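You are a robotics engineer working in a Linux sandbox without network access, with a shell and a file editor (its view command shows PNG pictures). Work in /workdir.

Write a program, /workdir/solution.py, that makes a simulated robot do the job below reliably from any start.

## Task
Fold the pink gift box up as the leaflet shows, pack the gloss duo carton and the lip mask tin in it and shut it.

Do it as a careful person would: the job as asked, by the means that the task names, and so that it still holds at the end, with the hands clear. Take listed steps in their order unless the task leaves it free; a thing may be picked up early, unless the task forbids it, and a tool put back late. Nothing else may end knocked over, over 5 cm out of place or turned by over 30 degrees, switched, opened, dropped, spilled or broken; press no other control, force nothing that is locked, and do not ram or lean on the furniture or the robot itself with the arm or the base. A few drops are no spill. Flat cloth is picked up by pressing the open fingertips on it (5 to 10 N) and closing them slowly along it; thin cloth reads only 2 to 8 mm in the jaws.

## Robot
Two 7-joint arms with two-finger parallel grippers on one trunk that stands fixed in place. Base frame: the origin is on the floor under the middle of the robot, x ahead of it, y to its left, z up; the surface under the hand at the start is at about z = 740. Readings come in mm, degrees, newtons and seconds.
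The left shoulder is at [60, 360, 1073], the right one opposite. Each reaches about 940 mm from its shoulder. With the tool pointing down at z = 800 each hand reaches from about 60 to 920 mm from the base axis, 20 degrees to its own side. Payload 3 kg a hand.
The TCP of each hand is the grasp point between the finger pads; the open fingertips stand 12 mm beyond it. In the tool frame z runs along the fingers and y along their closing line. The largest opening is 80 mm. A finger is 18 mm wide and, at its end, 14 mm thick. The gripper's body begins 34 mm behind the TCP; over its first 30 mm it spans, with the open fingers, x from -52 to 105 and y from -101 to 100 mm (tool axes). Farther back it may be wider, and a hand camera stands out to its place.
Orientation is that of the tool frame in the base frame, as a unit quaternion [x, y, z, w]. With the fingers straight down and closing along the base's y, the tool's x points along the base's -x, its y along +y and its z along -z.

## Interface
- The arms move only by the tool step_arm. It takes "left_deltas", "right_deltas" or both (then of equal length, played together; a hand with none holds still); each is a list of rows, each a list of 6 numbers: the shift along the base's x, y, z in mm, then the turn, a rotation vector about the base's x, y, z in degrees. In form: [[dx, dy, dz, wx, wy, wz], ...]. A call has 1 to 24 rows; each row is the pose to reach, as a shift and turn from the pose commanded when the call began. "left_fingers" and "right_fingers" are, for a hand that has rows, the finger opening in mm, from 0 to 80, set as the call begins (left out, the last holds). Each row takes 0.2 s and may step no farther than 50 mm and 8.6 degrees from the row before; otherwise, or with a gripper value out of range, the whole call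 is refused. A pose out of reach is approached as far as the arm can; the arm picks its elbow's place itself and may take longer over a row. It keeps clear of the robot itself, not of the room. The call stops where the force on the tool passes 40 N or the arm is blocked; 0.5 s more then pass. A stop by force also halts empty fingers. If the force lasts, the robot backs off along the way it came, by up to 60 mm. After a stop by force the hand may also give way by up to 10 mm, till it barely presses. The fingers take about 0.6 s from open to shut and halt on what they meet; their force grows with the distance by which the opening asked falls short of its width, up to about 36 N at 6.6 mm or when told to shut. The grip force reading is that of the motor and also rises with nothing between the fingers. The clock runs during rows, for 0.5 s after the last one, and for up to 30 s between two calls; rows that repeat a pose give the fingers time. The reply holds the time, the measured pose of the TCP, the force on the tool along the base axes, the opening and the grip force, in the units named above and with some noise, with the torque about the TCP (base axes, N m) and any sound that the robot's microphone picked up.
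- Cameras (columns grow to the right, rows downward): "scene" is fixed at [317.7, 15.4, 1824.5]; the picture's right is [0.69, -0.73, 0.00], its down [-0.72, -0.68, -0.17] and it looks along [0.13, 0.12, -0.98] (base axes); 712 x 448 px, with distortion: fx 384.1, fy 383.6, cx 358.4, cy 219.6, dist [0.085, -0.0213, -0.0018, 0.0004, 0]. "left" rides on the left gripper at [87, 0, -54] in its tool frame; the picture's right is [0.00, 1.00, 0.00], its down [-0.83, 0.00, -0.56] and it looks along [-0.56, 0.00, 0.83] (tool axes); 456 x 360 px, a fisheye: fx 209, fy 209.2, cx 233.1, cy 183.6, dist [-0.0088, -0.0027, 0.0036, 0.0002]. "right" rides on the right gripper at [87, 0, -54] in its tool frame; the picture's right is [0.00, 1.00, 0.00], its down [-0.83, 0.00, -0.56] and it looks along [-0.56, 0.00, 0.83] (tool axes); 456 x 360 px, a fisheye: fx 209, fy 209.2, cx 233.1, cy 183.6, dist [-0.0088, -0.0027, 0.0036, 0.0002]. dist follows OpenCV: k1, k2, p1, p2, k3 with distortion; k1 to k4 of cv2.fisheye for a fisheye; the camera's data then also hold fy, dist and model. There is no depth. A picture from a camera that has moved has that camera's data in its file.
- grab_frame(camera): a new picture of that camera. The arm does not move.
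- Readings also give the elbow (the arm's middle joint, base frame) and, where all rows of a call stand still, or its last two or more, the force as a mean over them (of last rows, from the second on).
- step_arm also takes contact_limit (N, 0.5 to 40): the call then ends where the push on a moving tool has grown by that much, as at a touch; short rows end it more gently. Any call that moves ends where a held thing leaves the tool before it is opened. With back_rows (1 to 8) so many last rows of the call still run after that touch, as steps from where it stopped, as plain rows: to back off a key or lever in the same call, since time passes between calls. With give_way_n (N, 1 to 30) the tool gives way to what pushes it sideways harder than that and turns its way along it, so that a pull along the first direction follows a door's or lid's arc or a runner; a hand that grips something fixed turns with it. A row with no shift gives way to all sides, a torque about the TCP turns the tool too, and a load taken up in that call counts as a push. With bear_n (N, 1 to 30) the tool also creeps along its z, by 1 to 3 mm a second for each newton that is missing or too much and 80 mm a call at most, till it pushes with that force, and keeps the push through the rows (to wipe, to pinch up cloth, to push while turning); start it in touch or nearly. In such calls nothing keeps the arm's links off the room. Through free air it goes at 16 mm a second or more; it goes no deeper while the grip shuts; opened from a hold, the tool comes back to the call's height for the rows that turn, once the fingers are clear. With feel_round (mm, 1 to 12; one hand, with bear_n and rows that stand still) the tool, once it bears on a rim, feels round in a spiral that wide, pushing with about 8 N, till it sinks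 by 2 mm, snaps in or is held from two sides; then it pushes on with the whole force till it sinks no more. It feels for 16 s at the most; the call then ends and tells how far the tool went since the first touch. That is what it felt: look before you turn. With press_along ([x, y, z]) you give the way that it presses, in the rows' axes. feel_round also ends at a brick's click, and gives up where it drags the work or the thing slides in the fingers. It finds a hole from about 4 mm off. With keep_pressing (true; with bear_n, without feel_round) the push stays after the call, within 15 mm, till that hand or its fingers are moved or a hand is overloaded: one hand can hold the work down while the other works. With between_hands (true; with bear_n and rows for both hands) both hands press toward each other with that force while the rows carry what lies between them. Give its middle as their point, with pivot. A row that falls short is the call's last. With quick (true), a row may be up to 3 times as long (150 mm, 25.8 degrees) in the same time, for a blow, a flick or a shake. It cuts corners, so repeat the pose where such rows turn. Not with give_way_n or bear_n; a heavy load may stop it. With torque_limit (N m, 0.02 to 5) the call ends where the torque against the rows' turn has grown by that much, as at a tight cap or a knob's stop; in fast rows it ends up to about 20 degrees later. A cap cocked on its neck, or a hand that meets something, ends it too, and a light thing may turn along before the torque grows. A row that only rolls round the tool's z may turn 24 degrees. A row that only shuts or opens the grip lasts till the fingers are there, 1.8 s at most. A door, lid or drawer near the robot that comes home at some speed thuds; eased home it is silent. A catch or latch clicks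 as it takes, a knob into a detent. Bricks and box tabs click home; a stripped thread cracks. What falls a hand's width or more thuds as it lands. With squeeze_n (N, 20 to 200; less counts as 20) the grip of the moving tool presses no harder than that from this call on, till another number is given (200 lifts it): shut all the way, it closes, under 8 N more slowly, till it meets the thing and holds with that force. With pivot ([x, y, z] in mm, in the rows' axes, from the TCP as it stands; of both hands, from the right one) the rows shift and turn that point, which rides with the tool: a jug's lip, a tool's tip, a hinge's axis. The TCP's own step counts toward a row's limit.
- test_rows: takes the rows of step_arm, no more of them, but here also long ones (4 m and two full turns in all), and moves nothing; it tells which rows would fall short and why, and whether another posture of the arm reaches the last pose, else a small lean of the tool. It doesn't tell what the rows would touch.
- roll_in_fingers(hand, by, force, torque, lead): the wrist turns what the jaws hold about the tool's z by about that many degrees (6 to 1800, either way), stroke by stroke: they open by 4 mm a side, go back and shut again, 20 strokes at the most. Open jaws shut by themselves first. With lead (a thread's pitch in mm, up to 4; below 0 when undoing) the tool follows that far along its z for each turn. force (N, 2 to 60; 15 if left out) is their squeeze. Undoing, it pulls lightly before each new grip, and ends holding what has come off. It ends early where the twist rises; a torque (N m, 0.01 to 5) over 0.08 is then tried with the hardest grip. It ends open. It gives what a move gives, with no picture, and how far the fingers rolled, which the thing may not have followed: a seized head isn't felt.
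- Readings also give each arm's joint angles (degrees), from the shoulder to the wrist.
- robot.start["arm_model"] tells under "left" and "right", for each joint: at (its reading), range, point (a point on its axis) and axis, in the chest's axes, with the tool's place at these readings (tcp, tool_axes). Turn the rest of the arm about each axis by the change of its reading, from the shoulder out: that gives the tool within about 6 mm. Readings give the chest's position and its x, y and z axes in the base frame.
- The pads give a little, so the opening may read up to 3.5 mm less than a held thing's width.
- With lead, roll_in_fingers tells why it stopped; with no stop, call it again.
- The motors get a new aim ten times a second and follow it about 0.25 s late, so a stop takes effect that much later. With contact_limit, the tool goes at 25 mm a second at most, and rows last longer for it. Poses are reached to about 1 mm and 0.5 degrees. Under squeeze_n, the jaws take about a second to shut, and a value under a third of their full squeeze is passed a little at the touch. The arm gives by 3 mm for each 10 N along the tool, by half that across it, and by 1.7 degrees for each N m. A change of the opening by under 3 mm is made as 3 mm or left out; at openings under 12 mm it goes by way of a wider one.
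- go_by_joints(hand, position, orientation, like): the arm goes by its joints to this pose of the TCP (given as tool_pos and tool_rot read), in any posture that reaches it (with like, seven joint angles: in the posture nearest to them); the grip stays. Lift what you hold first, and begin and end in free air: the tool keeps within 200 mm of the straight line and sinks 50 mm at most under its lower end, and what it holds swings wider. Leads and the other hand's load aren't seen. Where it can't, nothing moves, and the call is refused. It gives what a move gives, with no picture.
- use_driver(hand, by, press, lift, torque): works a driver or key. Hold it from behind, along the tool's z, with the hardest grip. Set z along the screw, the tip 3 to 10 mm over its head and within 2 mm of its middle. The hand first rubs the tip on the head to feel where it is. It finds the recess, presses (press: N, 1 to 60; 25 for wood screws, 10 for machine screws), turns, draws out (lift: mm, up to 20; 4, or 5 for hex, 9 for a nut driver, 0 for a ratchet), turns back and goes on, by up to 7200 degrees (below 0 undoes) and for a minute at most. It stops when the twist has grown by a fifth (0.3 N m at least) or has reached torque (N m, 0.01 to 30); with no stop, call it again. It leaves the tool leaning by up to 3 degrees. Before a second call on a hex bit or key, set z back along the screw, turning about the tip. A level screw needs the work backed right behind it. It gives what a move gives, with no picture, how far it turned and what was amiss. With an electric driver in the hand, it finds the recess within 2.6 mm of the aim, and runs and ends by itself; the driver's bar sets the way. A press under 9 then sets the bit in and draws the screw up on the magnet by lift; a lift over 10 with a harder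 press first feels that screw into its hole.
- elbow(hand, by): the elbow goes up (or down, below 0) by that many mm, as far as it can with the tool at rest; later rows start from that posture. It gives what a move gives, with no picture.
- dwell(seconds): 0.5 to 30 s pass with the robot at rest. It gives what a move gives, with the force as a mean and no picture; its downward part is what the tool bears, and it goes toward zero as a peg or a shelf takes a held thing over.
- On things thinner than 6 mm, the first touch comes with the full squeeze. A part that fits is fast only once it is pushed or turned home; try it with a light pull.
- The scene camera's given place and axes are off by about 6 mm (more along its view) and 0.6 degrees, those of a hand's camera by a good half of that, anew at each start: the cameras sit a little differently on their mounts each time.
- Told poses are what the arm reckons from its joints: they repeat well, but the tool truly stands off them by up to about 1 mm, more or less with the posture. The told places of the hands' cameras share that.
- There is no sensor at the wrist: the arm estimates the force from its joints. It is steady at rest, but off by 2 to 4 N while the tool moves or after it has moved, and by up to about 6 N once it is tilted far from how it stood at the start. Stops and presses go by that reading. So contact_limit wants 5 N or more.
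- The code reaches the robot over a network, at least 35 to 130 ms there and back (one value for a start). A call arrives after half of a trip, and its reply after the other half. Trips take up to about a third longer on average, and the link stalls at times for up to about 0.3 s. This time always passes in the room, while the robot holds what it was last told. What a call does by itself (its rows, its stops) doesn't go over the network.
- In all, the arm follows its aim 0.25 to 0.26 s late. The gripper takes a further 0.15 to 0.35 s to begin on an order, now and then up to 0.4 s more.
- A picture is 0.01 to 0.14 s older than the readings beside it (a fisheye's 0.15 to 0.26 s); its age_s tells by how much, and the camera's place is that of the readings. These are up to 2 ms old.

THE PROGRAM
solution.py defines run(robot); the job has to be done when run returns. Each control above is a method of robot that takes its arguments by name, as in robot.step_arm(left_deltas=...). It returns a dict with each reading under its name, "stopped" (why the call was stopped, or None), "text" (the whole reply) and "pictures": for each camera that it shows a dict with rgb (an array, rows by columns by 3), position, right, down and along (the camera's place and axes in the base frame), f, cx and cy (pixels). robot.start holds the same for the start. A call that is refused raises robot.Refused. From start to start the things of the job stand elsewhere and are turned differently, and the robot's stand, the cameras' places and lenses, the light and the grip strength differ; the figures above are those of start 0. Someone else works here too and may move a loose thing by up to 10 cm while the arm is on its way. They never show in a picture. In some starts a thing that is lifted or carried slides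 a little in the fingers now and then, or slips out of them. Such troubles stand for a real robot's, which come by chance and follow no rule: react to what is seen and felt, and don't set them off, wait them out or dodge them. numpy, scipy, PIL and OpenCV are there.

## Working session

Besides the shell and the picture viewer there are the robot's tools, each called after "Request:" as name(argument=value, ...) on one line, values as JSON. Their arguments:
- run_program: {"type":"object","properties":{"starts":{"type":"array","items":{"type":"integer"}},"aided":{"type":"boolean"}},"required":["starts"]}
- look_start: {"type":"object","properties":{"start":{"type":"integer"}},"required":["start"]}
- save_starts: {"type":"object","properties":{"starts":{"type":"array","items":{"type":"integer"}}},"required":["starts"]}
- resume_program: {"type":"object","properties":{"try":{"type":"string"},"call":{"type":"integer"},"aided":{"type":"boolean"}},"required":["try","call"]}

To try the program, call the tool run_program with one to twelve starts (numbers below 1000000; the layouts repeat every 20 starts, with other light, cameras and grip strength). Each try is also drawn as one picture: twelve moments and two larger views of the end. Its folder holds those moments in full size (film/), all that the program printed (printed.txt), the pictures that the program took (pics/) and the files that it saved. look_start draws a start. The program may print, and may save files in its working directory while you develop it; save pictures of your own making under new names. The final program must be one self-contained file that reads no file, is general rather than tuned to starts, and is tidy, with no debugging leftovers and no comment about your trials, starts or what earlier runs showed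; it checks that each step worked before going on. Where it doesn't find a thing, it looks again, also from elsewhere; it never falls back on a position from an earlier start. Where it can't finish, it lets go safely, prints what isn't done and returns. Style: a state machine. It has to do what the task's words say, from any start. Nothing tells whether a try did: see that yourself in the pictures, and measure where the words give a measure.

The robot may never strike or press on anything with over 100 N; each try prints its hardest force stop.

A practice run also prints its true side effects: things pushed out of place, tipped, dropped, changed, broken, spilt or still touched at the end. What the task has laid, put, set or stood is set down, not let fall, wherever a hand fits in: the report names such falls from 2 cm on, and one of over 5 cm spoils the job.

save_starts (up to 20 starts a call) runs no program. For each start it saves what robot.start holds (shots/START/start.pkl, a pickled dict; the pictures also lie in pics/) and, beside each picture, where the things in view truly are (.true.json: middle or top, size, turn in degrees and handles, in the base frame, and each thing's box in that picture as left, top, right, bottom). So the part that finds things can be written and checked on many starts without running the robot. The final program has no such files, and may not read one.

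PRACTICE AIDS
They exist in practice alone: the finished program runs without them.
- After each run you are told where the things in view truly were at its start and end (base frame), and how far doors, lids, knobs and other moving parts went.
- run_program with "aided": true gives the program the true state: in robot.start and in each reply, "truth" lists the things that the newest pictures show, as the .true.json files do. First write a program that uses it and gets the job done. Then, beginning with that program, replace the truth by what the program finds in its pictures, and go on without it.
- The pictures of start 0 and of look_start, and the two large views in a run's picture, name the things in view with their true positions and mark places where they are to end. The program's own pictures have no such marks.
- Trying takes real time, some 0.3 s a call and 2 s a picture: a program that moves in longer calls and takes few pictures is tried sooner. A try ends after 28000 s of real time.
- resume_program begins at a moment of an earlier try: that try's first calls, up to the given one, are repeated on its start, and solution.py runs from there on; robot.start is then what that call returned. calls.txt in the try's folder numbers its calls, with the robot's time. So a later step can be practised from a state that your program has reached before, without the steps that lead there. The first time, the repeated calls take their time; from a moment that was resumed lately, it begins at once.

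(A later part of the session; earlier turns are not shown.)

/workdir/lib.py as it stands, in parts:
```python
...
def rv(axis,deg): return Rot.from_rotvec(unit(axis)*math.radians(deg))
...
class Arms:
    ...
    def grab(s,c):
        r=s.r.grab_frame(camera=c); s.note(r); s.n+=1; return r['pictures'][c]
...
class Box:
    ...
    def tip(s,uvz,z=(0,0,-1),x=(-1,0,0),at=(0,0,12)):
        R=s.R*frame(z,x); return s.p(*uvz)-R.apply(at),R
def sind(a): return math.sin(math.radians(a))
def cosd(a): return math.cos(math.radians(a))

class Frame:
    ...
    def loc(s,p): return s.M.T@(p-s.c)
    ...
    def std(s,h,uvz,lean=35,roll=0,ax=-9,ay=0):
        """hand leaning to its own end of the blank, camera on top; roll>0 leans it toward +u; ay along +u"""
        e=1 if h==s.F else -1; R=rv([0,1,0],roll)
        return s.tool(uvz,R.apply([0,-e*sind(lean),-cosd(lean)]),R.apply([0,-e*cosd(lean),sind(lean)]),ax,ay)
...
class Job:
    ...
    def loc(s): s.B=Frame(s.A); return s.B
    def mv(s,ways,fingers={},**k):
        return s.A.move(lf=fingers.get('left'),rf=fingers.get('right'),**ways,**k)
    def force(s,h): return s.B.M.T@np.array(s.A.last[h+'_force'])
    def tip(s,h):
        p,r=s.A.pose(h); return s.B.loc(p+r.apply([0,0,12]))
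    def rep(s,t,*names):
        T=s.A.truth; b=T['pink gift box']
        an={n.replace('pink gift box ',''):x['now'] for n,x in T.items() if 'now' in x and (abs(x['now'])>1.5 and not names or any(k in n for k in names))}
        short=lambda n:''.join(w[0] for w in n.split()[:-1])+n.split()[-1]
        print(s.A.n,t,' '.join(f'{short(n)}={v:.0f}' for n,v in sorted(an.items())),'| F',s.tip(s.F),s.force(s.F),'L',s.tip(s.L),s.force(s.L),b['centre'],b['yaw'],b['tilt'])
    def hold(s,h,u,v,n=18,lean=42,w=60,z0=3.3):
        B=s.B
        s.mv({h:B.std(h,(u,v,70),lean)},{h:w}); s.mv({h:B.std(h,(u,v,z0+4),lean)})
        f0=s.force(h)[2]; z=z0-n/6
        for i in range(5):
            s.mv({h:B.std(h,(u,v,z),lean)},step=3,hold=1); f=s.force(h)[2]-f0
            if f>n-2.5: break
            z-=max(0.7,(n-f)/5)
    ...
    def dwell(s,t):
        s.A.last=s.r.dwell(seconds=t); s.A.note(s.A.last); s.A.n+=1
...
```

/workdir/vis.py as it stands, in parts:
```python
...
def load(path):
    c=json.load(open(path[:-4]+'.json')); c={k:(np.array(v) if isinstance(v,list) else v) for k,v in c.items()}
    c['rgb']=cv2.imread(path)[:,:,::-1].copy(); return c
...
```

```bash
cd /workdir; ls; cat lib.py; cat solution.py
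```

```text
__pycache__
lib.py
mont.py
pics
pr.sh
runs
shots
solution.py
start0
tmp
vis.py
import numpy as np, math, pickle
from scipy.spatial.transform import Rotation as Rot, Slerp
np.set_printoptions(precision=1, suppress=True, linewidth=200)
def unit(v):
    v=np.asarray(v,float); return v/np.linalg.norm(v)
def frame(z,x):
    z=unit(z); x=np.asarray(x,float); x=unit(x-z*(x@z)); return Rot.from_matrix(np.c_[x,np.cross(z,x),z])
def rv(axis,deg): return Rot.from_rotvec(unit(axis)*math.radians(deg))
DOWN=frame([0,0,-1],[-1,0,0])
class Arms:
    def __init__(s,robot):
        s.r=robot; s.last=robot.start; s.cmd={}; s.sync()
        s.truth={}; s.n=0
        s.note(robot.start)
    def note(s,r):
        for t in r.get('truth',[]) or []:
            s.truth[t['name']]=t
    def pose(s,h):
        return np.array(s.last[h+'_tool_pos'],float),Rot.from_quat(s.last[h+'_tool_rot'])
    def sync(s,hs=('left','right')):
        for h in hs: s.cmd[h]=s.pose(h)
    def rows(s,start,way,step,turn):
        out=[];p0,r0=start
        for p1,r1 in way:
            p1=np.asarray(p1,float)
            d=(r1*r0.inv()).as_rotvec()
            n=max(1,math.ceil(np.linalg.norm(p1-p0)/step),math.ceil(np.degrees(np.linalg.norm(d))/turn))
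            for i in range(1,n+1): out.append((p0+(p1-p0)*i/n,Rot.from_rotvec(d*i/n)*r0))
            p0,r0=p1,r1
        return out
    def move(s,left=None,right=None,step=40,turn=7.5,lf=None,rf=None,hold=0,**kw):
        ways={h:(w if isinstance(w,list) else [w]) for h,w in (('left',left),('right',right)) if w is not None}
        if lf is not None and 'left' not in ways: ways['left']=[s.cmd['left']]
        if rf is not None and 'right' not in ways: ways['right']=[s.cmd['right']]
        rows={h:s.rows(s.cmd[h],w,step,turn) for h,w in ways.items()}
        n=max(len(r) for r in rows.values())+hold
        for r in rows.values(): r+= [r[-1]]*(n-len(r))
        for k in range(0,n,24):
            a=dict(kw)
            for h,r in rows.items():
                p0,r0=s.cmd[h]
                a[h+'_deltas']=[[float(x) for x in np.r_[p-p0,np.degrees((q*r0.inv()).as_rotvec())]] for p,q in r[k:k+24]]
            if k==0:
                if lf is not None: a['left_fingers']=lf
                if rf is not None: a['right_fingers']=rf
            s.last=s.r.step_arm(**a); s.note(s.last); s.n+=1
            ex=[l for l in s.last['text'].split('\n') if not l.startswith(('clock','left_','right_','chest','left joints allow','right joints allow','stops so far'))]
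            if ex: print('  #',s.n,ex)
            if s.last['stopped']:
                print('STOP',s.last['stopped']); s.sync(rows.keys()); break
            for h,r in rows.items(): s.cmd[h]=r[min(k+24,n)-1]
            if 'bear_n' in kw: s.sync(rows.keys())
            for h in rows:
                if h+' hand out of reach' in s.last['text']: print('SHORT',h,s.pose(h)[0]-s.cmd[h][0]); s.sync([h])
        return s.last
    def show(s,tag=''):
        o=f"[{s.n}] {tag} t={s.last['clock']}"
        for h in ('left','right'):
            p,r=s.pose(h)
            o+=f" | {h[0]} p{p} e{p-s.cmd[h][0]} r{np.degrees((r*s.cmd[h][1].inv()).magnitude()):.1f} F{np.array(s.last[h+'_force'])} w{s.last[h+'_gripper_width']}"
        print(o)
    def grab(s,c):
        r=s.r.grab_frame(camera=c); s.note(r); s.n+=1; return r['pictures'][c]
    def angles(s):
        print('   ',{n.replace('pink gift box ',''):t['now'] for n,t in s.truth.items() if 'now' in t and abs(t['now'])>0.5}, s.truth['pink gift box']['centre'], s.truth['pink gift box']['yaw'], s.truth['pink gift box']['tilt'])
def cam_pose(pos,along,camdown):
    """tool pose that puts the hand camera at pos looking along"""
    a=unit(along); d=np.asarray(camdown,float); d=unit(d-a*(d@a)); r=np.cross(d,a)
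    ta=unit([-0.5624,0,0.8268]); tr=np.array([0,1.,0]); td=np.cross(ta,tr)
    R=Rot.from_matrix(np.c_[r,d,a]@np.c_[tr,td,ta].T)
    return np.asarray(pos,float)-R.apply([87,0,-54]),R

class Box:
    def __init__(s,A):
        t=A.truth['pink gift box']; s.c=np.array(t['centre'][:2]+[740.]); s.R=rv([0,0,1],t['yaw']+180)
    def p(s,u,v,z): return s.c+s.R.apply([u,v,z])
    def tip(s,uvz,z=(0,0,-1),x=(-1,0,0),at=(0,0,12)):
        R=s.R*frame(z,x); return s.p(*uvz)-R.apply(at),R
def sind(a): return math.sin(math.radians(a))
def cosd(a): return math.cos(math.radians(a))

class Frame:
    """box frame: u away from the robot, v toward the front wall"""
    def __init__(s,A):
        t=A.truth['pink gift box']; s.c=np.array(t['centre'][:2]+[740.])
        a=math.radians(t['yaw']+180); v=np.array([-math.sin(a),math.cos(a),0]); s.m=1 if v[1]>0 else -1
        s.M=np.c_[np.array([v[1],-v[0],0])*s.m,v,[0,0,1]]
        s.F,s.L=('left','right') if s.m>0 else ('right','left')
    def p(s,*uvz): return s.c+s.M@np.array(uvz,float)
    def loc(s,p): return s.M.T@(p-s.c)
    def tool(s,uvz,z,x,ax=0,ay=0,side=(1,0,0),az=12):
        z=unit(z); x=np.asarray(x,float); x=unit(x-z*(x@z)); y=np.cross(z,x); y*=np.sign(y@np.asarray(side,float))
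        return s.p(*(np.array(uvz,float)-ax*x-ay*y-az*z)),frame(s.M@z,s.M@x)
    def std(s,h,uvz,lean=35,roll=0,ax=-9,ay=0):
        """hand leaning to its own end of the blank, camera on top; roll>0 leans it toward +u; ay along +u"""
        e=1 if h==s.F else -1; R=rv([0,1,0],roll)
        return s.tool(uvz,R.apply([0,-e*sind(lean),-cosd(lean)]),R.apply([0,-e*cosd(lean),sind(lean)]),ax,ay)
    def home(s,uvz,lean=0,ax=0,ay=0,pitch=0):
        """closing along v, camera toward the robot; lean>0 leans it toward +v; ay along +v"""
        R=rv([1,0,0],-lean)*rv([0,1,0],pitch)
        return s.tool(uvz,R.apply([0,0,-1]),R.apply([-1,0,0]),ax,ay,(0,1,0))
class Job:
    def __init__(s,robot):
        s.r=robot; s.A=Arms(robot); s.B=Frame(s.A); s.F,s.L=s.B.F,s.B.L
    def loc(s): s.B=Frame(s.A); return s.B
    def mv(s,ways,fingers={},**k):
        return s.A.move(lf=fingers.get('left'),rf=fingers.get('right'),**ways,**k)
    def force(s,h): return s.B.M.T@np.array(s.A.last[h+'_force'])
    def tip(s,h):
        p,r=s.A.pose(h); return s.B.loc(p+r.apply([0,0,12]))
    def rep(s,t,*names):
        T=s.A.truth; b=T['pink gift box']
        an={n.replace('pink gift box ',''):x['now'] for n,x in T.items() if 'now' in x and (abs(x['now'])>1.5 and not names or any(k in n for k in names))}
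        short=lambda n:''.join(w[0] for w in n.split()[:-1])+n.split()[-1]
        print(s.A.n,t,' '.join(f'{short(n)}={v:.0f}' for n,v in sorted(an.items())),'| F',s.tip(s.F),s.force(s.F),'L',s.tip(s.L),s.force(s.L),b['centre'],b['yaw'],b['tilt'])
    def hold(s,h,u,v,n=18,lean=42,w=60,z0=3.3):
        B=s.B
        s.mv({h:B.std(h,(u,v,70),lean)},{h:w}); s.mv({h:B.std(h,(u,v,z0+4),lean)})
        f0=s.force(h)[2]; z=z0-n/6
        for i in range(5):
            s.mv({h:B.std(h,(u,v,z),lean)},step=3,hold=1); f=s.force(h)[2]-f0
            if f>n-2.5: break
            z-=max(0.7,(n-f)/5)
    def up(s,h,dz=80,dv=0):
        p,r=s.A.cmd[h]; s.mv({h:[(p+[0,0,10],r),(p+[0,0,dz]+s.B.M[:,1]*dv,r)]})
    def squeeze(s,v,hinge,length):
        B=s.B; F,L=s.F,s.L; edge=hinge+length
        def both(W,**k):
            s.mv({h:[B.std(h,(e*u,v+e*dv,z),35,e*roll,ay=e*40) for u,z,roll,dv in W] for h,e in ((F,1),(L,-1))},**k)
        both([(edge+13,100,3,60)],fingers={F:80,L:80})
        both([(edge+9,8,3,10)]); both([(edge+5,-1,3,10)],step=2,hold=1)
        both([(edge-7,-1.5,3,10)],step=1.5,hold=1); s.rep('push')
        both([(edge-9,4,-2,10)],step=1.5); 
        both([(hinge-11+length*cosd(a),length*sind(a),-2,10) for a in range(10,45,5)],step=5,hold=1); s.rep('arc')
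        both([(edge+4,length*sind(40),0,10),(edge+10,70,0,40)],step=10); s.rep('off')
    def fold_side(s,h,e,v,hinge,length,top=146,w=60):
        B=s.B; P=lambda u,z,roll=12:B.std(h,(e*u,v,z),35,e*roll,ay=e*w/2)
        s.mv({h:[P(hinge+length+10,75)]},{h:w}); s.mv({h:P(hinge+length+8,5)})
        W=[]
        for a in range(20,91,10):
            z=min(max(5,length*sind(a)-10),length-11)
            W.append(P(hinge+length*cosd(a)-(length*sind(a)-z)*np.tan(np.radians(min(12,90-a)))-2+4*sind(a),z))
        s.mv({h:W},step=5,hold=1); s.rep('90')
        r=length-11
        W=[P(hinge+r*cosd(a)+2*sind(a),r*sind(a)+2-2*cosd(a)) for a in np.linspace(100,top,6)]
        s.mv({h:W},step=8); s.dwell(4); s.rep('top')
        s.mv({h:W[::-1]+[P(hinge+10,r),P(hinge+22,r),P(hinge+22,75)]},step=8); s.rep('off')
    def fold_ear(s,h,e,end,r=38,top=165):
        B=s.B
        def P(a,z=30,off=16):
            return B.std(h,(e*(90-r*sind(a)+off*cosd(a)),end*(78.5+r*cosd(a)+off*sind(a)),z),30,ax=0)
        s.mv({h:P(0,90,30)},{h:0}); s.mv({h:P(0,30,30)})
        s.mv({h:[P(a) for a in range(0,91,10)]},step=10,hold=1); s.rep('ear90')
        W=[P(a) for a in np.linspace(100,top,6)]
        s.mv({h:W},step=10); s.dwell(4); s.rep('top')
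        s.mv({h:W[::-1]+[P(90),P(80),P(70),P(70,90)]},step=15); s.rep('off')

    def dwell(s,t):
        s.A.last=s.r.dwell(seconds=t); s.A.note(s.A.last); s.A.n+=1
    def press(s,h,P,n):
        s.mv({h:P(7)}); f0=s.force(h)[2]; z=3.3-n/4.5
        for i in range(5):
            s.mv({h:P(z)},step=3,hold=1); f=s.force(h)[2]-f0
            if f>n-2.5: break
            z-=max(0.7,(n-f)/4)
    def lift_end(s,h,e,u,hinge,length,n,w=40,top=50):
        B=s.B; edge=hinge+length
        P=lambda v,z,lean:B.home((u,e*v,z),e*lean,ay=e*w/2)
        s.mv({h:P(edge+10,80,5)},{h:w}); s.mv({h:P(edge+8,8,5)}); s.mv({h:P(edge+5,-1,5)},step=2,hold=1); s.rep('at')
        d=n/2.0
        s.mv({h:P(edge-d*0.7,-1,5)},step=1.5,hold=1); s.rep('push')
        s.mv({h:P(edge-d*0.9,3,1)},step=1.5,hold=1); s.rep('up')
        s.mv({h:[P(hinge-d+length*cosd(a),length*sind(a),max(1,a/3)) for a in range(10,top+1,5)]},step=5,hold=5); s.rep('arc')
        s.mv({h:[P(edge+4,length*sind(top-10),top/3),P(edge+15,80,10)]},step=10); s.rep('off')
    def raise_front(s):
        B=s.B; F=s.F; lean=40
        P=lambda v,z:B.std(F,(0,v,z),lean,ax=9)
        s.mv({F:P(200,90)},{F:0}); s.mv({F:P(190,14)})
        W=[]
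        for a in range(0,91,6):
            b=21+0.35*a; d=max(90-lean,a+b)
            v=81.5+45*cosd(a)+7*cosd(a+0.7*b)+44*cosd(a+b); z=45*sind(a)+7*sind(a+0.7*b)+44*sind(a+b)
            W.append(P(v-13*cosd(d)+1.5*sind(d),max(13,z-13*sind(d))))
        for k in range(0,16,4):
            s.mv({F:W[k:k+4]},step=8,hold=1); s.rep('front','wall')
        s.dwell(3)
        s.mv({F:W[::-1][:9]+[P(175,75)]},step=12); s.rep('off','wall')
    def fold_end(s,h,e,u,hinge,length,top=150,w=60,lean=15,names=()):
        B=s.B; P=lambda v,z:B.home((u,e*v,z),e*lean,ay=e*w/2)
        s.mv({h:[P(hinge+length+10,75)]},{h:w}); s.mv({h:P(hinge+length+8,5)})
        W=[]
        for a in range(20,91,10):
            z=min(max(5,length*sind(a)-10),length-11)
            W.append(P(hinge+length*cosd(a)-(length*sind(a)-z)*np.tan(np.radians(min(lean,90-a)))-2+4*sind(a),z))
        s.mv({h:W[:4]},step=5,hold=1); s.rep('50',*names)
        s.mv({h:W[4:]},step=5,hold=1); s.rep('90',*names)
        r=length-11
        W=[P(hinge+r*cosd(a)+2*sind(a),r*sind(a)+2-2*cosd(a)) for a in np.linspace(100,top,6)]
        s.mv({h:W[:3]},step=8,hold=1); s.rep('120',*names)
        s.mv({h:W[3:]},step=8); s.dwell(4); s.rep('top',*names)
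        s.mv({h:W[::-1]+[P(hinge+10,r),P(hinge+25,r)]},step=8); s.rep('off',*names)
    def nudge(s,h,e,v):
        B=s.B; P=lambda u,z:B.std(h,(e*(u+14),v,z),30,ax=0)
        s.mv({h:[P(110,75),P(110,32)]}); s.mv({h:[P(91,32)]},step=6,hold=1); s.mv({h:[P(105,32),P(105,75)]},step=15); s.rep('nudged',' side')
    def carry(s,N):
        B=s.B; F=s.F
        def G(a,dr,d=0,k=13):
            r=45-d
            return B.home((0,81.5+r*cosd(a)+k*cosd(dr-3),1.5+r*sind(a)+k*sind(dr-3)),90-dr)
        s.mv({F:G(0,83,0,50)},{F:40}); s.mv({F:G(0,83)},step=10); s.mv({},{F:0},hold=5); s.rep('grip',*N); print(s.A.last[F+'_gripper_width'])
        s.mv({F:G(0,83,7)},step=2,hold=1)
        s.mv({F:[G(a,min(83+a,118),7-a/15) for a in range(10,100,10)]},step=4,turn=4); s.dwell(2); s.rep('carried',*N)
        s.mv({},{F:80},hold=4)
        s.mv({F:[B.home((0,90,75),-15),B.home((0,110,110),0)]},step=15); s.rep('off',*N)
    def lift_end(s,h,e,u,hinge,length,n,w=40,top=50):
        B=s.B; edge=hinge+length
        P=lambda v,z,lean:B.home((u,e*v,z),e*lean,ay=e*w/2)
        s.mv({h:P(edge+10,80,5)},{h:w}); s.mv({h:P(edge+8,10,5)},step=25); s.mv({h:P(edge+5,0,5)},step=2,hold=1); s.rep('at')
        f0=e*s.force(h)[1]; d=6
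        for i in range(5):
            s.mv({h:P(edge-d,0,5)},step=1.5,hold=1); f=e*s.force(h)[1]-f0; s.rep(f'push {d:.1f} {f:.1f}')
            if f>n-2: break
            d+=min(6,(n-f)/1.3)
        s.mv({h:P(edge-d-1,4,4)},step=1.5,hold=1); s.rep('up')
        W=[P(hinge-(d+1)*(1-a/90)+length*cosd(a),length*sind(a),max(4,a/5)) for a in range(10,top+1,5)]
        for k in range(4): s.mv({h:W[k]},step=5,hold=1); s.rep('arc')
        s.mv({h:W[4:]},step=5,hold=5); s.rep('arc')
        s.mv({h:[P(edge+4,length*sind(top-10),top/3),P(edge+15,80,10)]},step=10); s.rep('off')
    def tilt_end(s,h,e,u,hinge,length,n,top=45):
        B=s.B; edge=hinge+length; w=80
        def P(v,z,lean=None):
            if lean is None: lean=math.degrees(math.asin((2.5-z)/(80 if z<2.5 else 94)))
            return B.home((u,e*v,z),e*lean,ay=e*w/2)
        s.mv({h:P(edge+10,80,3)},{h:w}); s.mv({h:P(edge+8,10,3)},step=25); s.mv({h:P(edge+5,0,3)},step=2,hold=1); s.rep('at')
        f0=e*s.force(h)[1]; d=6
        for i in range(5):
            s.mv({h:P(edge-d,0,3)},step=1.5,hold=1); f=e*s.force(h)[1]-f0; s.rep(f'push {d:.1f} {f:.1f}')
            if f>n-2: break
            d+=min(6,(n-f)/1.3)
        s.mv({h:P(edge-d-1,4)},step=1.5,hold=1); s.rep('up')
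        W=[P(hinge-(d+1)*(1-a/120)+length*cosd(a),length*sind(a)) for a in range(10,top+1,5)]
        s.mv({h:W[:3]},step=4,hold=1); s.rep('arc')
        s.mv({h:W[3:]},step=4,hold=5); s.rep('arc')
        s.mv({h:[P(edge+4,length*sind(top),-8),P(edge+15,80,5)]},step=10); s.rep('off')
    def flap(s,n=12,top=170):
        B=s.B; h=s.L; hinge,length=280,36; edge=hinge+length
        P=lambda v,z,lean:B.tool((0,-v,z),(0,sind(lean),-cosd(lean)),(0,-cosd(lean),-sind(lean)),-9,0)
        s.mv({h:[B.home((0,-330,110),-10),P(edge+10,80,3)]},{h:30}); s.mv({h:P(edge+8,10,3)},step=25); s.mv({h:P(edge+5,-0.5,2)},step=2,hold=1); s.rep('at')
        f0=-s.force(h)[1]; d=5
        for i in range(5):
            s.mv({h:P(edge-d,-0.5,2)},step=1.5,hold=1); f=-s.force(h)[1]-f0; s.rep(f'push {d:.1f} {f:.1f}')
            if f>n-2: break
            d+=min(6,(n-f)/1.3)
        s.mv({h:P(edge-d-1,3,3)},step=1.5,hold=1); s.rep('up')
        W=[P(hinge-(d+1)*(1-a/120)+length*cosd(a),length*sind(a),max(3,a/5)) for a in range(10,56,5)]
        s.mv({h:W[:4]},step=5,hold=1); s.rep('arc')
        s.mv({h:W[4:]},step=5,hold=5); s.rep('arc')
        lean=15
        s.mv({h:[P(edge+4,length*sind(45),10),P(edge+12,20,lean),P(edge+8,6,lean)]},step=10); s.rep('off')
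        W=[]
        for a in range(20,91,10):
            z=min(max(6,length*sind(a)-10),length-11)
            W.append(P(hinge+length*cosd(a)-(length*sind(a)-z)*np.tan(np.radians(min(lean,90-a)))-2+4*sind(a),z,lean))
        s.mv({h:W},step=5,hold=1); s.rep('90')
        r=length-9
        W=[P(hinge+r*cosd(a)+2*sind(a),r*sind(a)+2-2*cosd(a),lean) for a in np.linspace(100,top,6)]
        s.mv({h:W},step=8); s.dwell(5); s.rep('top')
        s.mv({h:W[::-1]+[P(hinge+10,r,lean),P(hinge+25,r,lean),P(hinge+30,80,lean)]},step=8); s.rep('off')
import sys, os
sys.path.insert(0,'/workdir')
from lib import *
def run(robot):
    J=Job(robot); F,L=J.F,J.L
    J.A.grab('scene'); J.A.grab(F); B=J.loc()
    _rep=J.rep
    J.rep=lambda t,*n:_rep(t,'flap','lid') if 0 else print(J.A.n,t,[J.A.truth['pink gift box '+k]['now'] for k in ('lid','lid flap')],J.force(F),J.tip(L),J.force(L))
    J.mv({L:J.B.std(L,(0,-330,110))}); J.up(F)
    R=lambda z:B.tool((0,-137,z),(0,-sind(8),-cosd(8)),(0,cosd(8),-sind(8)),9,0)
    J.mv({F:[B.home((0,-100,120)),R(90)],L:B.home((0,-340,100),-5)})
    J.press(F,R,26); J.rep('hold')
    h=L; e=-1; w=10; hinge,length=280,36; edge=316; n=18
    P=lambda v,z,lean:B.home((0,e*v,z),e*lean,ay=e*w/2)
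    J.mv({h:P(edge+10,80,5)},{h:w}); J.mv({h:P(edge+8,10,5)},step=25); J.mv({h:P(edge+5,-0.5,4)},step=2,hold=1); J.rep('at')
    f0=e*J.force(h)[1]; d=5
    for i in range(5):
        J.mv({h:P(edge-d,-0.5,4)},step=1.5,hold=1); f=e*J.force(h)[1]-f0; J.rep(f'push {d:.1f} {f:.1f}')
        if f>n-2: break
        d+=min(6,(n-f)/1.5)
    for a in (3,6,9,12,15,18,22,26,30,35,40,45,50):
        J.mv({h:P(hinge-d*(1-max(0,a-20)/60)+length*cosd(a),length*sind(a),max(4,a/5))},step=2,hold=1); J.rep(f'a{a}')
    J.dwell(2)
    J.mv({h:[P(edge+4,length*sind(45),10),P(edge+15,80,10)]},step=10); J.rep('off')
    J.A.grab(L); J.A.grab('scene'); J.A.grab(F)
```

```bash
cd /workdir; cat vis.py mont.py pr.sh; ls runs | tail -5; ls runs/032_start0 runs/032_start0/film; ls start0/pics shots/0 shots/0/pics
```

```text
import numpy as np, cv2, json, glob
def load(path):
    c=json.load(open(path[:-4]+'.json')); c={k:(np.array(v) if isinstance(v,list) else v) for k,v in c.items()}
    c['rgb']=cv2.imread(path)[:,:,::-1].copy(); return c
def project(c,P):
    d=np.asarray(P,float)-c['position']
    x,y,z=d@c['right'],d@c['down'],d@c['along']
    k=c.get('dist',np.zeros(5))
    if c.get('model')=='fisheye':
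        r=np.hypot(x,y)+1e-9; t=np.arctan2(r,z); t2=t*t
        s=t*(1+t2*(k[0]+t2*(k[1]+t2*(k[2]+t2*k[3]))))/r
        a,b=x*s,y*s; ok=t<1.05
    else:
        ok=z>1; z=np.maximum(z,1); a,b=x/z,y/z; r2=a*a+b*b; ok&=r2<1.6
        s=1+r2*(k[0]+r2*(k[1]+r2*k[4]))
        a,b=a*s+2*k[2]*a*b+k[3]*(r2+2*a*a), b*s+k[2]*(r2+2*b*b)+2*k[3]*a*b
    u,v=c['f']*a+c['cx'],c.get('fy',c['f'])*b+c['cy']
    h,w=c['rgb'].shape[:2]
    return np.stack([u,v],-1),ok&(u>=0)&(u<=w-1)&(v>=0)&(v<=h-1)
def sample(c,P,img=None):
    uv,ok=project(c,P); uv=uv.astype(np.float32)
    o=cv2.remap(c['rgb'] if img is None else img,uv[...,0],uv[...,1],cv2.INTER_CUBIC); o[~ok]=0
    return o
import sys,cv2,numpy as np
def mont(files,out,cols=3,scale=1.0,rot=False):
    ims=[]
    for f in files:
        im=cv2.imread(f)
        if rot: im=im[::-1,::-1]
        im=cv2.resize(im,None,fx=scale,fy=scale,interpolation=cv2.INTER_CUBIC if scale>1 else cv2.INTER_AREA)
        cv2.putText(im,f.split('/')[-1][:-4],(5,18),0,0.55,(0,255,255),1)
        ims.append(im)
    h=max(i.shape[0] for i in ims); w=max(i.shape[1] for i in ims)
    ims=[cv2.copyMakeBorder(i,0,h-i.shape[0],0,w-i.shape[1],cv2.BORDER_CONSTANT) for i in ims]
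    while len(ims)%cols: ims.append(np.zeros_like(ims[0]))
    cv2.imwrite(out,np.vstack([np.hstack(ims[j:j+cols]) for j in range(0,len(ims),cols)]))
if __name__=='__main__':
    out,cols,scale,rot=sys.argv[1:5]
    mont(sys.argv[5:],out,int(cols),float(scale),rot=='1')
#!/bin/bash
# print the last run's log without the holder columns
d=$(ls -d runs/* | tail -1); echo $d; sed -E 's/ L \[[^]]*\] \[[^]]*\]//; s/\.0([],])/\1/g; s/  +/ /g' $d/printed.txt | sed -n "${1:-1},${2:-200}p"
035_start0
036_start0
037_start0
038_start0
039_start0
runs/032_start0:
calls.txt
film
film.png
pics
printed.txt
solution.py

runs/032_start0/film:
00_214s.png
01_225s.png
02_234s.png
03_248s.png
04_253s.png
05_268s.png
06_268s.png
07_285s.png
08_298s.png
09_317s.png
10_320s.png
11_320s.png
shots/0:
pics
start.pkl

shots/0/pics:
000_left.json
000_left.png
000_left.true.json
000_right.json
000_right.png
000_right.true.json
000_scene.json
000_scene.png
000_scene.true.json

start0/pics:
000_left.json
000_left.png
000_right.json
000_right.png
000_scene.json
000_scene.png
```

View /workdir/runs/032_start0/film.png

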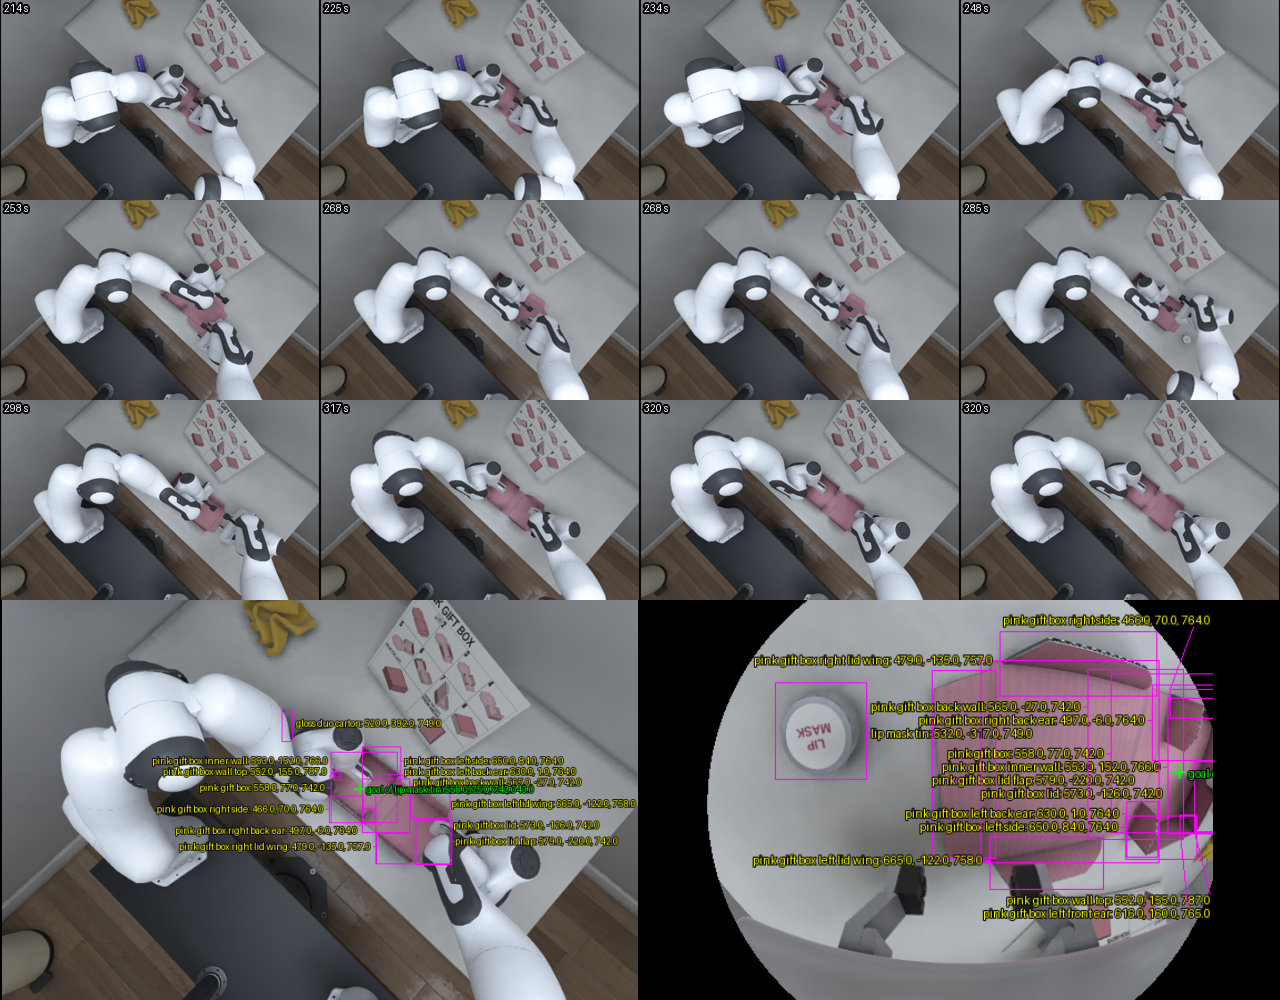

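View /workdir/start0/pics/000_scene.png

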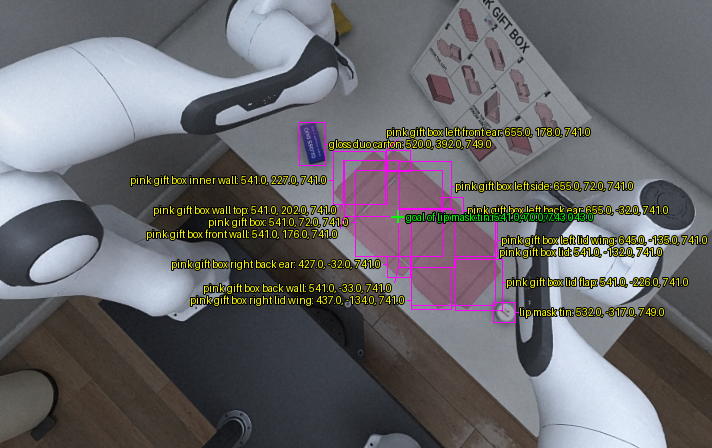

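```bash
cd /workdir; cat runs/032_start0/solution.py; cat runs/031_start0/solution.py; cat runs/029_start0/solution.py; python -c "
import json;d=json.load(open('shots/0/pics/000_scene.true.json'));print(json.dumps(d)[:5000])"
```

```text
import sys, os
sys.path.insert(0,'/workdir')
from lib import *
def run(robot):
    J=Job(robot); F,L=J.F,J.L
    J.up(L); J.A.grab('scene'); B=J.loc()
    _rep=J.rep
    J.rep=lambda t,*n:_rep(t,'lid','back wall')
    J.mv({F:B.std(F,(100,-60,130)),L:B.std(L,(-100,-240,110))})
    J.A.grab(F); J.A.grab(L)
    J.squeeze(-210,87,35); J.A.grab('scene'); B=J.loc()
    J.mv({L:J.B.std(L,(-60,-290,100))})
    J.hold(F,0,-150,lean=33); J.rep('hold')
    J.fold_side(L,-1,-240,87,35,top=130); J.fold_side(L,1,-240,87,35,top=130)
    J.mv({L:J.B.std(L,(0,-300,100))}); J.up(F); J.A.grab('scene'); B=J.loc(); J.rep('wings')
    J.mv({F:B.home((0,78,100)),L:B.home((0,-330,100),-5)},{F:40})
    J.mv({F:B.home((0,78,28))},step=15); J.mv({},{F:0},hold=5); J.rep('pinch')
    J.lift_end(L,-1,0,-280*-1,36,24,top=55)
    J.A.grab('scene'); J.A.grab(L)
import sys, os
sys.path.insert(0,'/workdir')
from lib import *
def run(robot):
    J=Job(robot); F,L=J.F,J.L
    J.A.grab('scene'); J.A.grab(F); B=J.loc()
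    N=('wall','front ear',' side')
    def rep(t): J.rep(f'{t} w={J.A.last[F+"_gripper_width"]} g={J.A.last[F+"_grasp_force"]}',*N)
    C=lambda v,z:B.home((0,v,z))
    J.mv({F:C(72,20)},step=3); rep('shift')
    J.mv({},{F:26},hold=5); rep('w26')
    for z in (15,10,6):
        J.mv({F:C(71,z)},step=2,hold=1); rep(f'z{z}')
    J.mv({F:C(77,6)},step=3); rep('shift')
    J.mv({},{F:0},hold=8); rep('shut')
    J.dwell(2); rep('dwell'); J.A.grab(F)
    J.mv({},{F:40},hold=4); J.up(F); rep('end'); J.A.grab(F); J.A.grab(L)
import sys, os
sys.path.insert(0,'/workdir')
from lib import *
def run(robot):
    J=Job(robot); F,L=J.F,J.L
    N=('wall','front ear',' side')
    J.squeeze(0,91,46); J.A.grab('scene'); J.loc()
    J.mv({L:J.B.std(L,(0,-80,100))})
    J.hold(F,0,114); J.rep('hold')
    J.fold_side(L,-1,10,91,46,top=157); J.fold_side(L,1,10,91,46,top=157)
    J.A.grab('scene'); J.loc()
    J.fold_ear(L,1,-1,top=155); J.fold_ear(L,-1,-1,top=155)
    J.mv({L:J.B.std(L,(0,-122,90))}); J.up(F); J.A.grab('scene'); J.loc(); J.rep('sides')
    J.hold(L,0,-122,n=24); J.rep('hold')
    J.fold_ear(F,-1,1,top=155); J.nudge(F,-1,50); J.fold_ear(F,1,1,top=155); J.nudge(F,1,50)
    J.A.grab('scene'); J.A.grab(F); J.rep('ears')
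    B=J.loc()
    J.mv({F:B.home((0,200,100),10)})
    J.lift_end(F,1,0,130,48,14,top=55)
    J.fold_end(F,1,0,129,50,top=150,names=N)
    J.A.grab('scene'); J.loc()
    J.carry(N); J.A.grab(F)
    B=J.loc()
    w=50
    P=lambda v,z,lean=35:B.home((0,v,z),lean,ay=w/2)
    J.mv({F:[P(175,90),P(170,32)]},{F:w},step=20)
    for v in (125,110,98,90,84):
        J.mv({F:P(v,32)},step=5,hold=1); J.rep(f'v{v}',*N)
    J.A.grab(F)
{"time_s": 0.0, "things": [{"name": "pink gift box", "centre": [541.0, 72.0, 741.0], "size": [183.0, 163.0, 3.0], "yaw": 180.0, "tilt": 0, "foot_top_z": [740.0, 743.0], "box": [355, 170, 442, 256]}, {"name": "gloss duo carton", "centre": [520.0, 392.0, 749.0], "size": [115.0, 48.0, 19.0], "yaw": 59.0, "tilt": 0, "foot_top_z": [740.0, 759.0], "box": [299, 122, 325, 165]}, {"name": "pink gift box inside", "top": [541.0, 70.0, 743.0], "size": [156.0, 126.0], "yaw": 180.0}, {"name": "lip mask tin", "centre": [532.0, -317.0, 749.0], "size": [52.0, 52.0, 19.0], "yaw": -88.0, "tilt": 0, "foot_top_z": [740.0, 759.0], "box": [493, 302, 515, 322]}, {"name": "pink gift box left lid wing", "centre": [645.0, -135.0, 741.0], "handles": [[657.0, -145.0, 741.0]], "moves": "turns", "axis": [0.0, -1.0, 0.0], "pivot": [628.0, -132.0, 741.0], "now": 0.0, "shut_open": [90.0, 0.0], "box": [454, 220, 497, 256]}, {"name": "pink gift box lid flap", "centre": [541.0, -226.0, 741.0], "handles": [[541.0, -237.0, 741.0]], "moves": "turns", "axis": [-1.0, 0.0, 0.0], "pivot": [541.0, -208.0, 741.0], "now": 0.0, "shut_open": [90.0, 0.0], "box": [455, 259, 502, 310]}, {"name": "pink gift box lid", "centre": [541.0, -132.0, 741.0], "moves": "turns", "axis": [-1.0, 0.0, 0.0], "pivot": [541.0, -55.0, 741.0], "now": 0.0, "shut_open": [90.0, 0.0], "box": [411, 220, 495, 305]}, {"name": "pink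 gift box left back ear", "centre": [655.0, -32.0, 741.0], "handles": [[646.0, -51.0, 741.0]], "moves": "turns", "axis": [-1.0, 0.0, 0.0], "pivot": [656.0, -7.0, 741.0], "now": 0.0, "shut_open": [90.0, 0.0], "box": [441, 197, 463, 220]}, {"name": "pink gift box back wall", "centre": [541.0, -33.0, 741.0], "moves": "turns", "axis": [-1.0, 0.0, 0.0], "pivot": [541.0, -10.0, 741.0], "now": -0.0, "shut_open": [90.0, 0.0], "box": [398, 209, 454, 267]}, {"name": "pink gift box inner wall", "centre": [541.0, 227.0, 741.0], "handles": [[541.0, 241.0, 741.0]], "moves": "turns", "axis": [1.0, 0.0, 0.0], "pivot": [541.0, 205.0, 741.0], "now": 0.0, "shut_open": [90.0, 0.0], "box": [333, 151, 385, 204]}, {"name": "pink gift box wall top", "centre": [541.0, 202.0, 741.0], "moves": "turns", "axis": [1.0, 0.0, 0.0], "pivot": [541.0, 198.0, 741.0], "now": -0.0, "shut_open": [90.0, 0.0], "box": [343, 160, 387, 204]}, {"name": "pink gift box right lid wing", "centre": [437.0, -134.0, 741.0], "handles": [[425.0, -144.0, 741.0]], "moves": "turns", "axis": [0.0, 1.0, 0.0], "pivot": [454.0, -132.0, 741.0], "now": 0.0, "shut_open": [90.0, 0.0], "box": [411, 267, 451, 309]}, {"name": "pink gift box front wall", "centre": [541.0, 176.0, 741.0], "moves": "turns", "axis": [1.0, 0.0, 0.0], "pivot": [541.0, 153.0, 741.0], "now": -0.0, "shut_open": [90.0, 0.0], "box": [344, 160, 399, 216]}, {"name": "pink gift box left front ear", "centre": [655.0, 178.0, 741.0], "handles": [[646.0, 201.0, 741.0]], "moves": "turns", "axis": [1.0, 0.0, 0.0], "pivot": [656.0, 150.0, 741.0], "now": -0.0, "shut_open": [90.0, 0.0], "box": [386, 150, 410, 171]}, {"name": "pink gift box left side", "centre": [655.0, 72.0, 741.0], "moves": "turns", "axis": [0.0, -1.0, 0.0], "pivot": [632.0, 72.0, 741.0], "now": 0.0, "shut_open":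 [90.0, 0.0], "box": [399, 161, 451, 208]}, {"name": "pink gift box right back ear", "centre": [427.0, -32.0, 741.0], "handles": [[431.0, -51.0, 741.0]], "moves": "turns", "axis": [-1.0, 0.0, 0.0], "pivot": [426.0, -6.0, 741.0], "now": 0.0, "shut_open": [90.0, 0.0], "box": [387, 256, 410, 277]}]}
```

```bash
cd /workdir; cat > solution.py <<'EOF'
import sys, os
sys.path.insert(0,'/workdir')
from lib import *
def run(robot):
    J=Job(robot); F,L=J.F,J.L
    J.A.grab('scene'); B=J.loc()
    J.rep=lambda t,*n:print(J.A.n,t,[J.A.truth['pink gift box '+k]['now'] for k in ('back wall','lid','lid flap')],J.A.truth['pink gift box']['tilt'],J.A.truth['pink gift box lid flap']['centre'],J.force(F),J.tip(L),J.force(L))
    p,r=J.A.cmd[F]; v=B.M[:,1]; u=B.M[:,0]
    piv=B.p(0,81.5,0); R=rv(np.cross([0,0,1],v),7)
    up=(piv+R.apply(p-piv)+v*60+[0,0,1],R*r)
    J.mv({F:up},step=10,turn=2); J.A.grab('scene'); J.rep('tilt')
    B.c=B.c+v*60
    N=lambda vv,z,lean:B.std(L,(-30,vv,z),lean,ax=9)
    J.mv({L:[N(-330,80,42),N(-330,15,42)]},{L:0},step=25); J.mv({L:N(-304,14,42)},step=8); J.A.grab(L); J.rep('nose')
    J.mv({F:(p+v*60,r)},step=10,turn=2); J.mv({},{F:40},hold=4); J.up(F); J.A.grab(L); J.rep('down')
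    J.mv({F:B.std(F,(45,-100,110),30)})
    J.hold(F,45,-195,lean=30,w=0,n=22); J.A.grab(L); J.rep('hold')
    for vv in (-298,-292,-286,-280):
        J.mv({L:N(vv,14+(vv+304)*0.5,42)},step=3,hold=1); J.rep(f'v{vv}')
    J.A.grab(L)
    T=lambda a,r=27,lean=25:B.std(L,(-30,-280-r*cosd(a)-2*sind(a),r*sind(a)+2-2*cosd(a)),lean,ax=9 if a<90+lean else -9)
    for a in (100,110,130,150,160,170):
        J.mv({L:T(a)},step=5,turn=4,hold=1); J.rep(f'a{a}')
    J.dwell(5); J.A.grab(L); J.rep('top')
    J.mv({L:[T(150),T(130),T(110),T(100),N(-300,30,25),N(-310,80,25)]},step=8); J.A.grab(L); J.rep('off')
    J.up(F); J.A.grab('scene'); J.rep('end')
EOF
```

```text
(no output)
```

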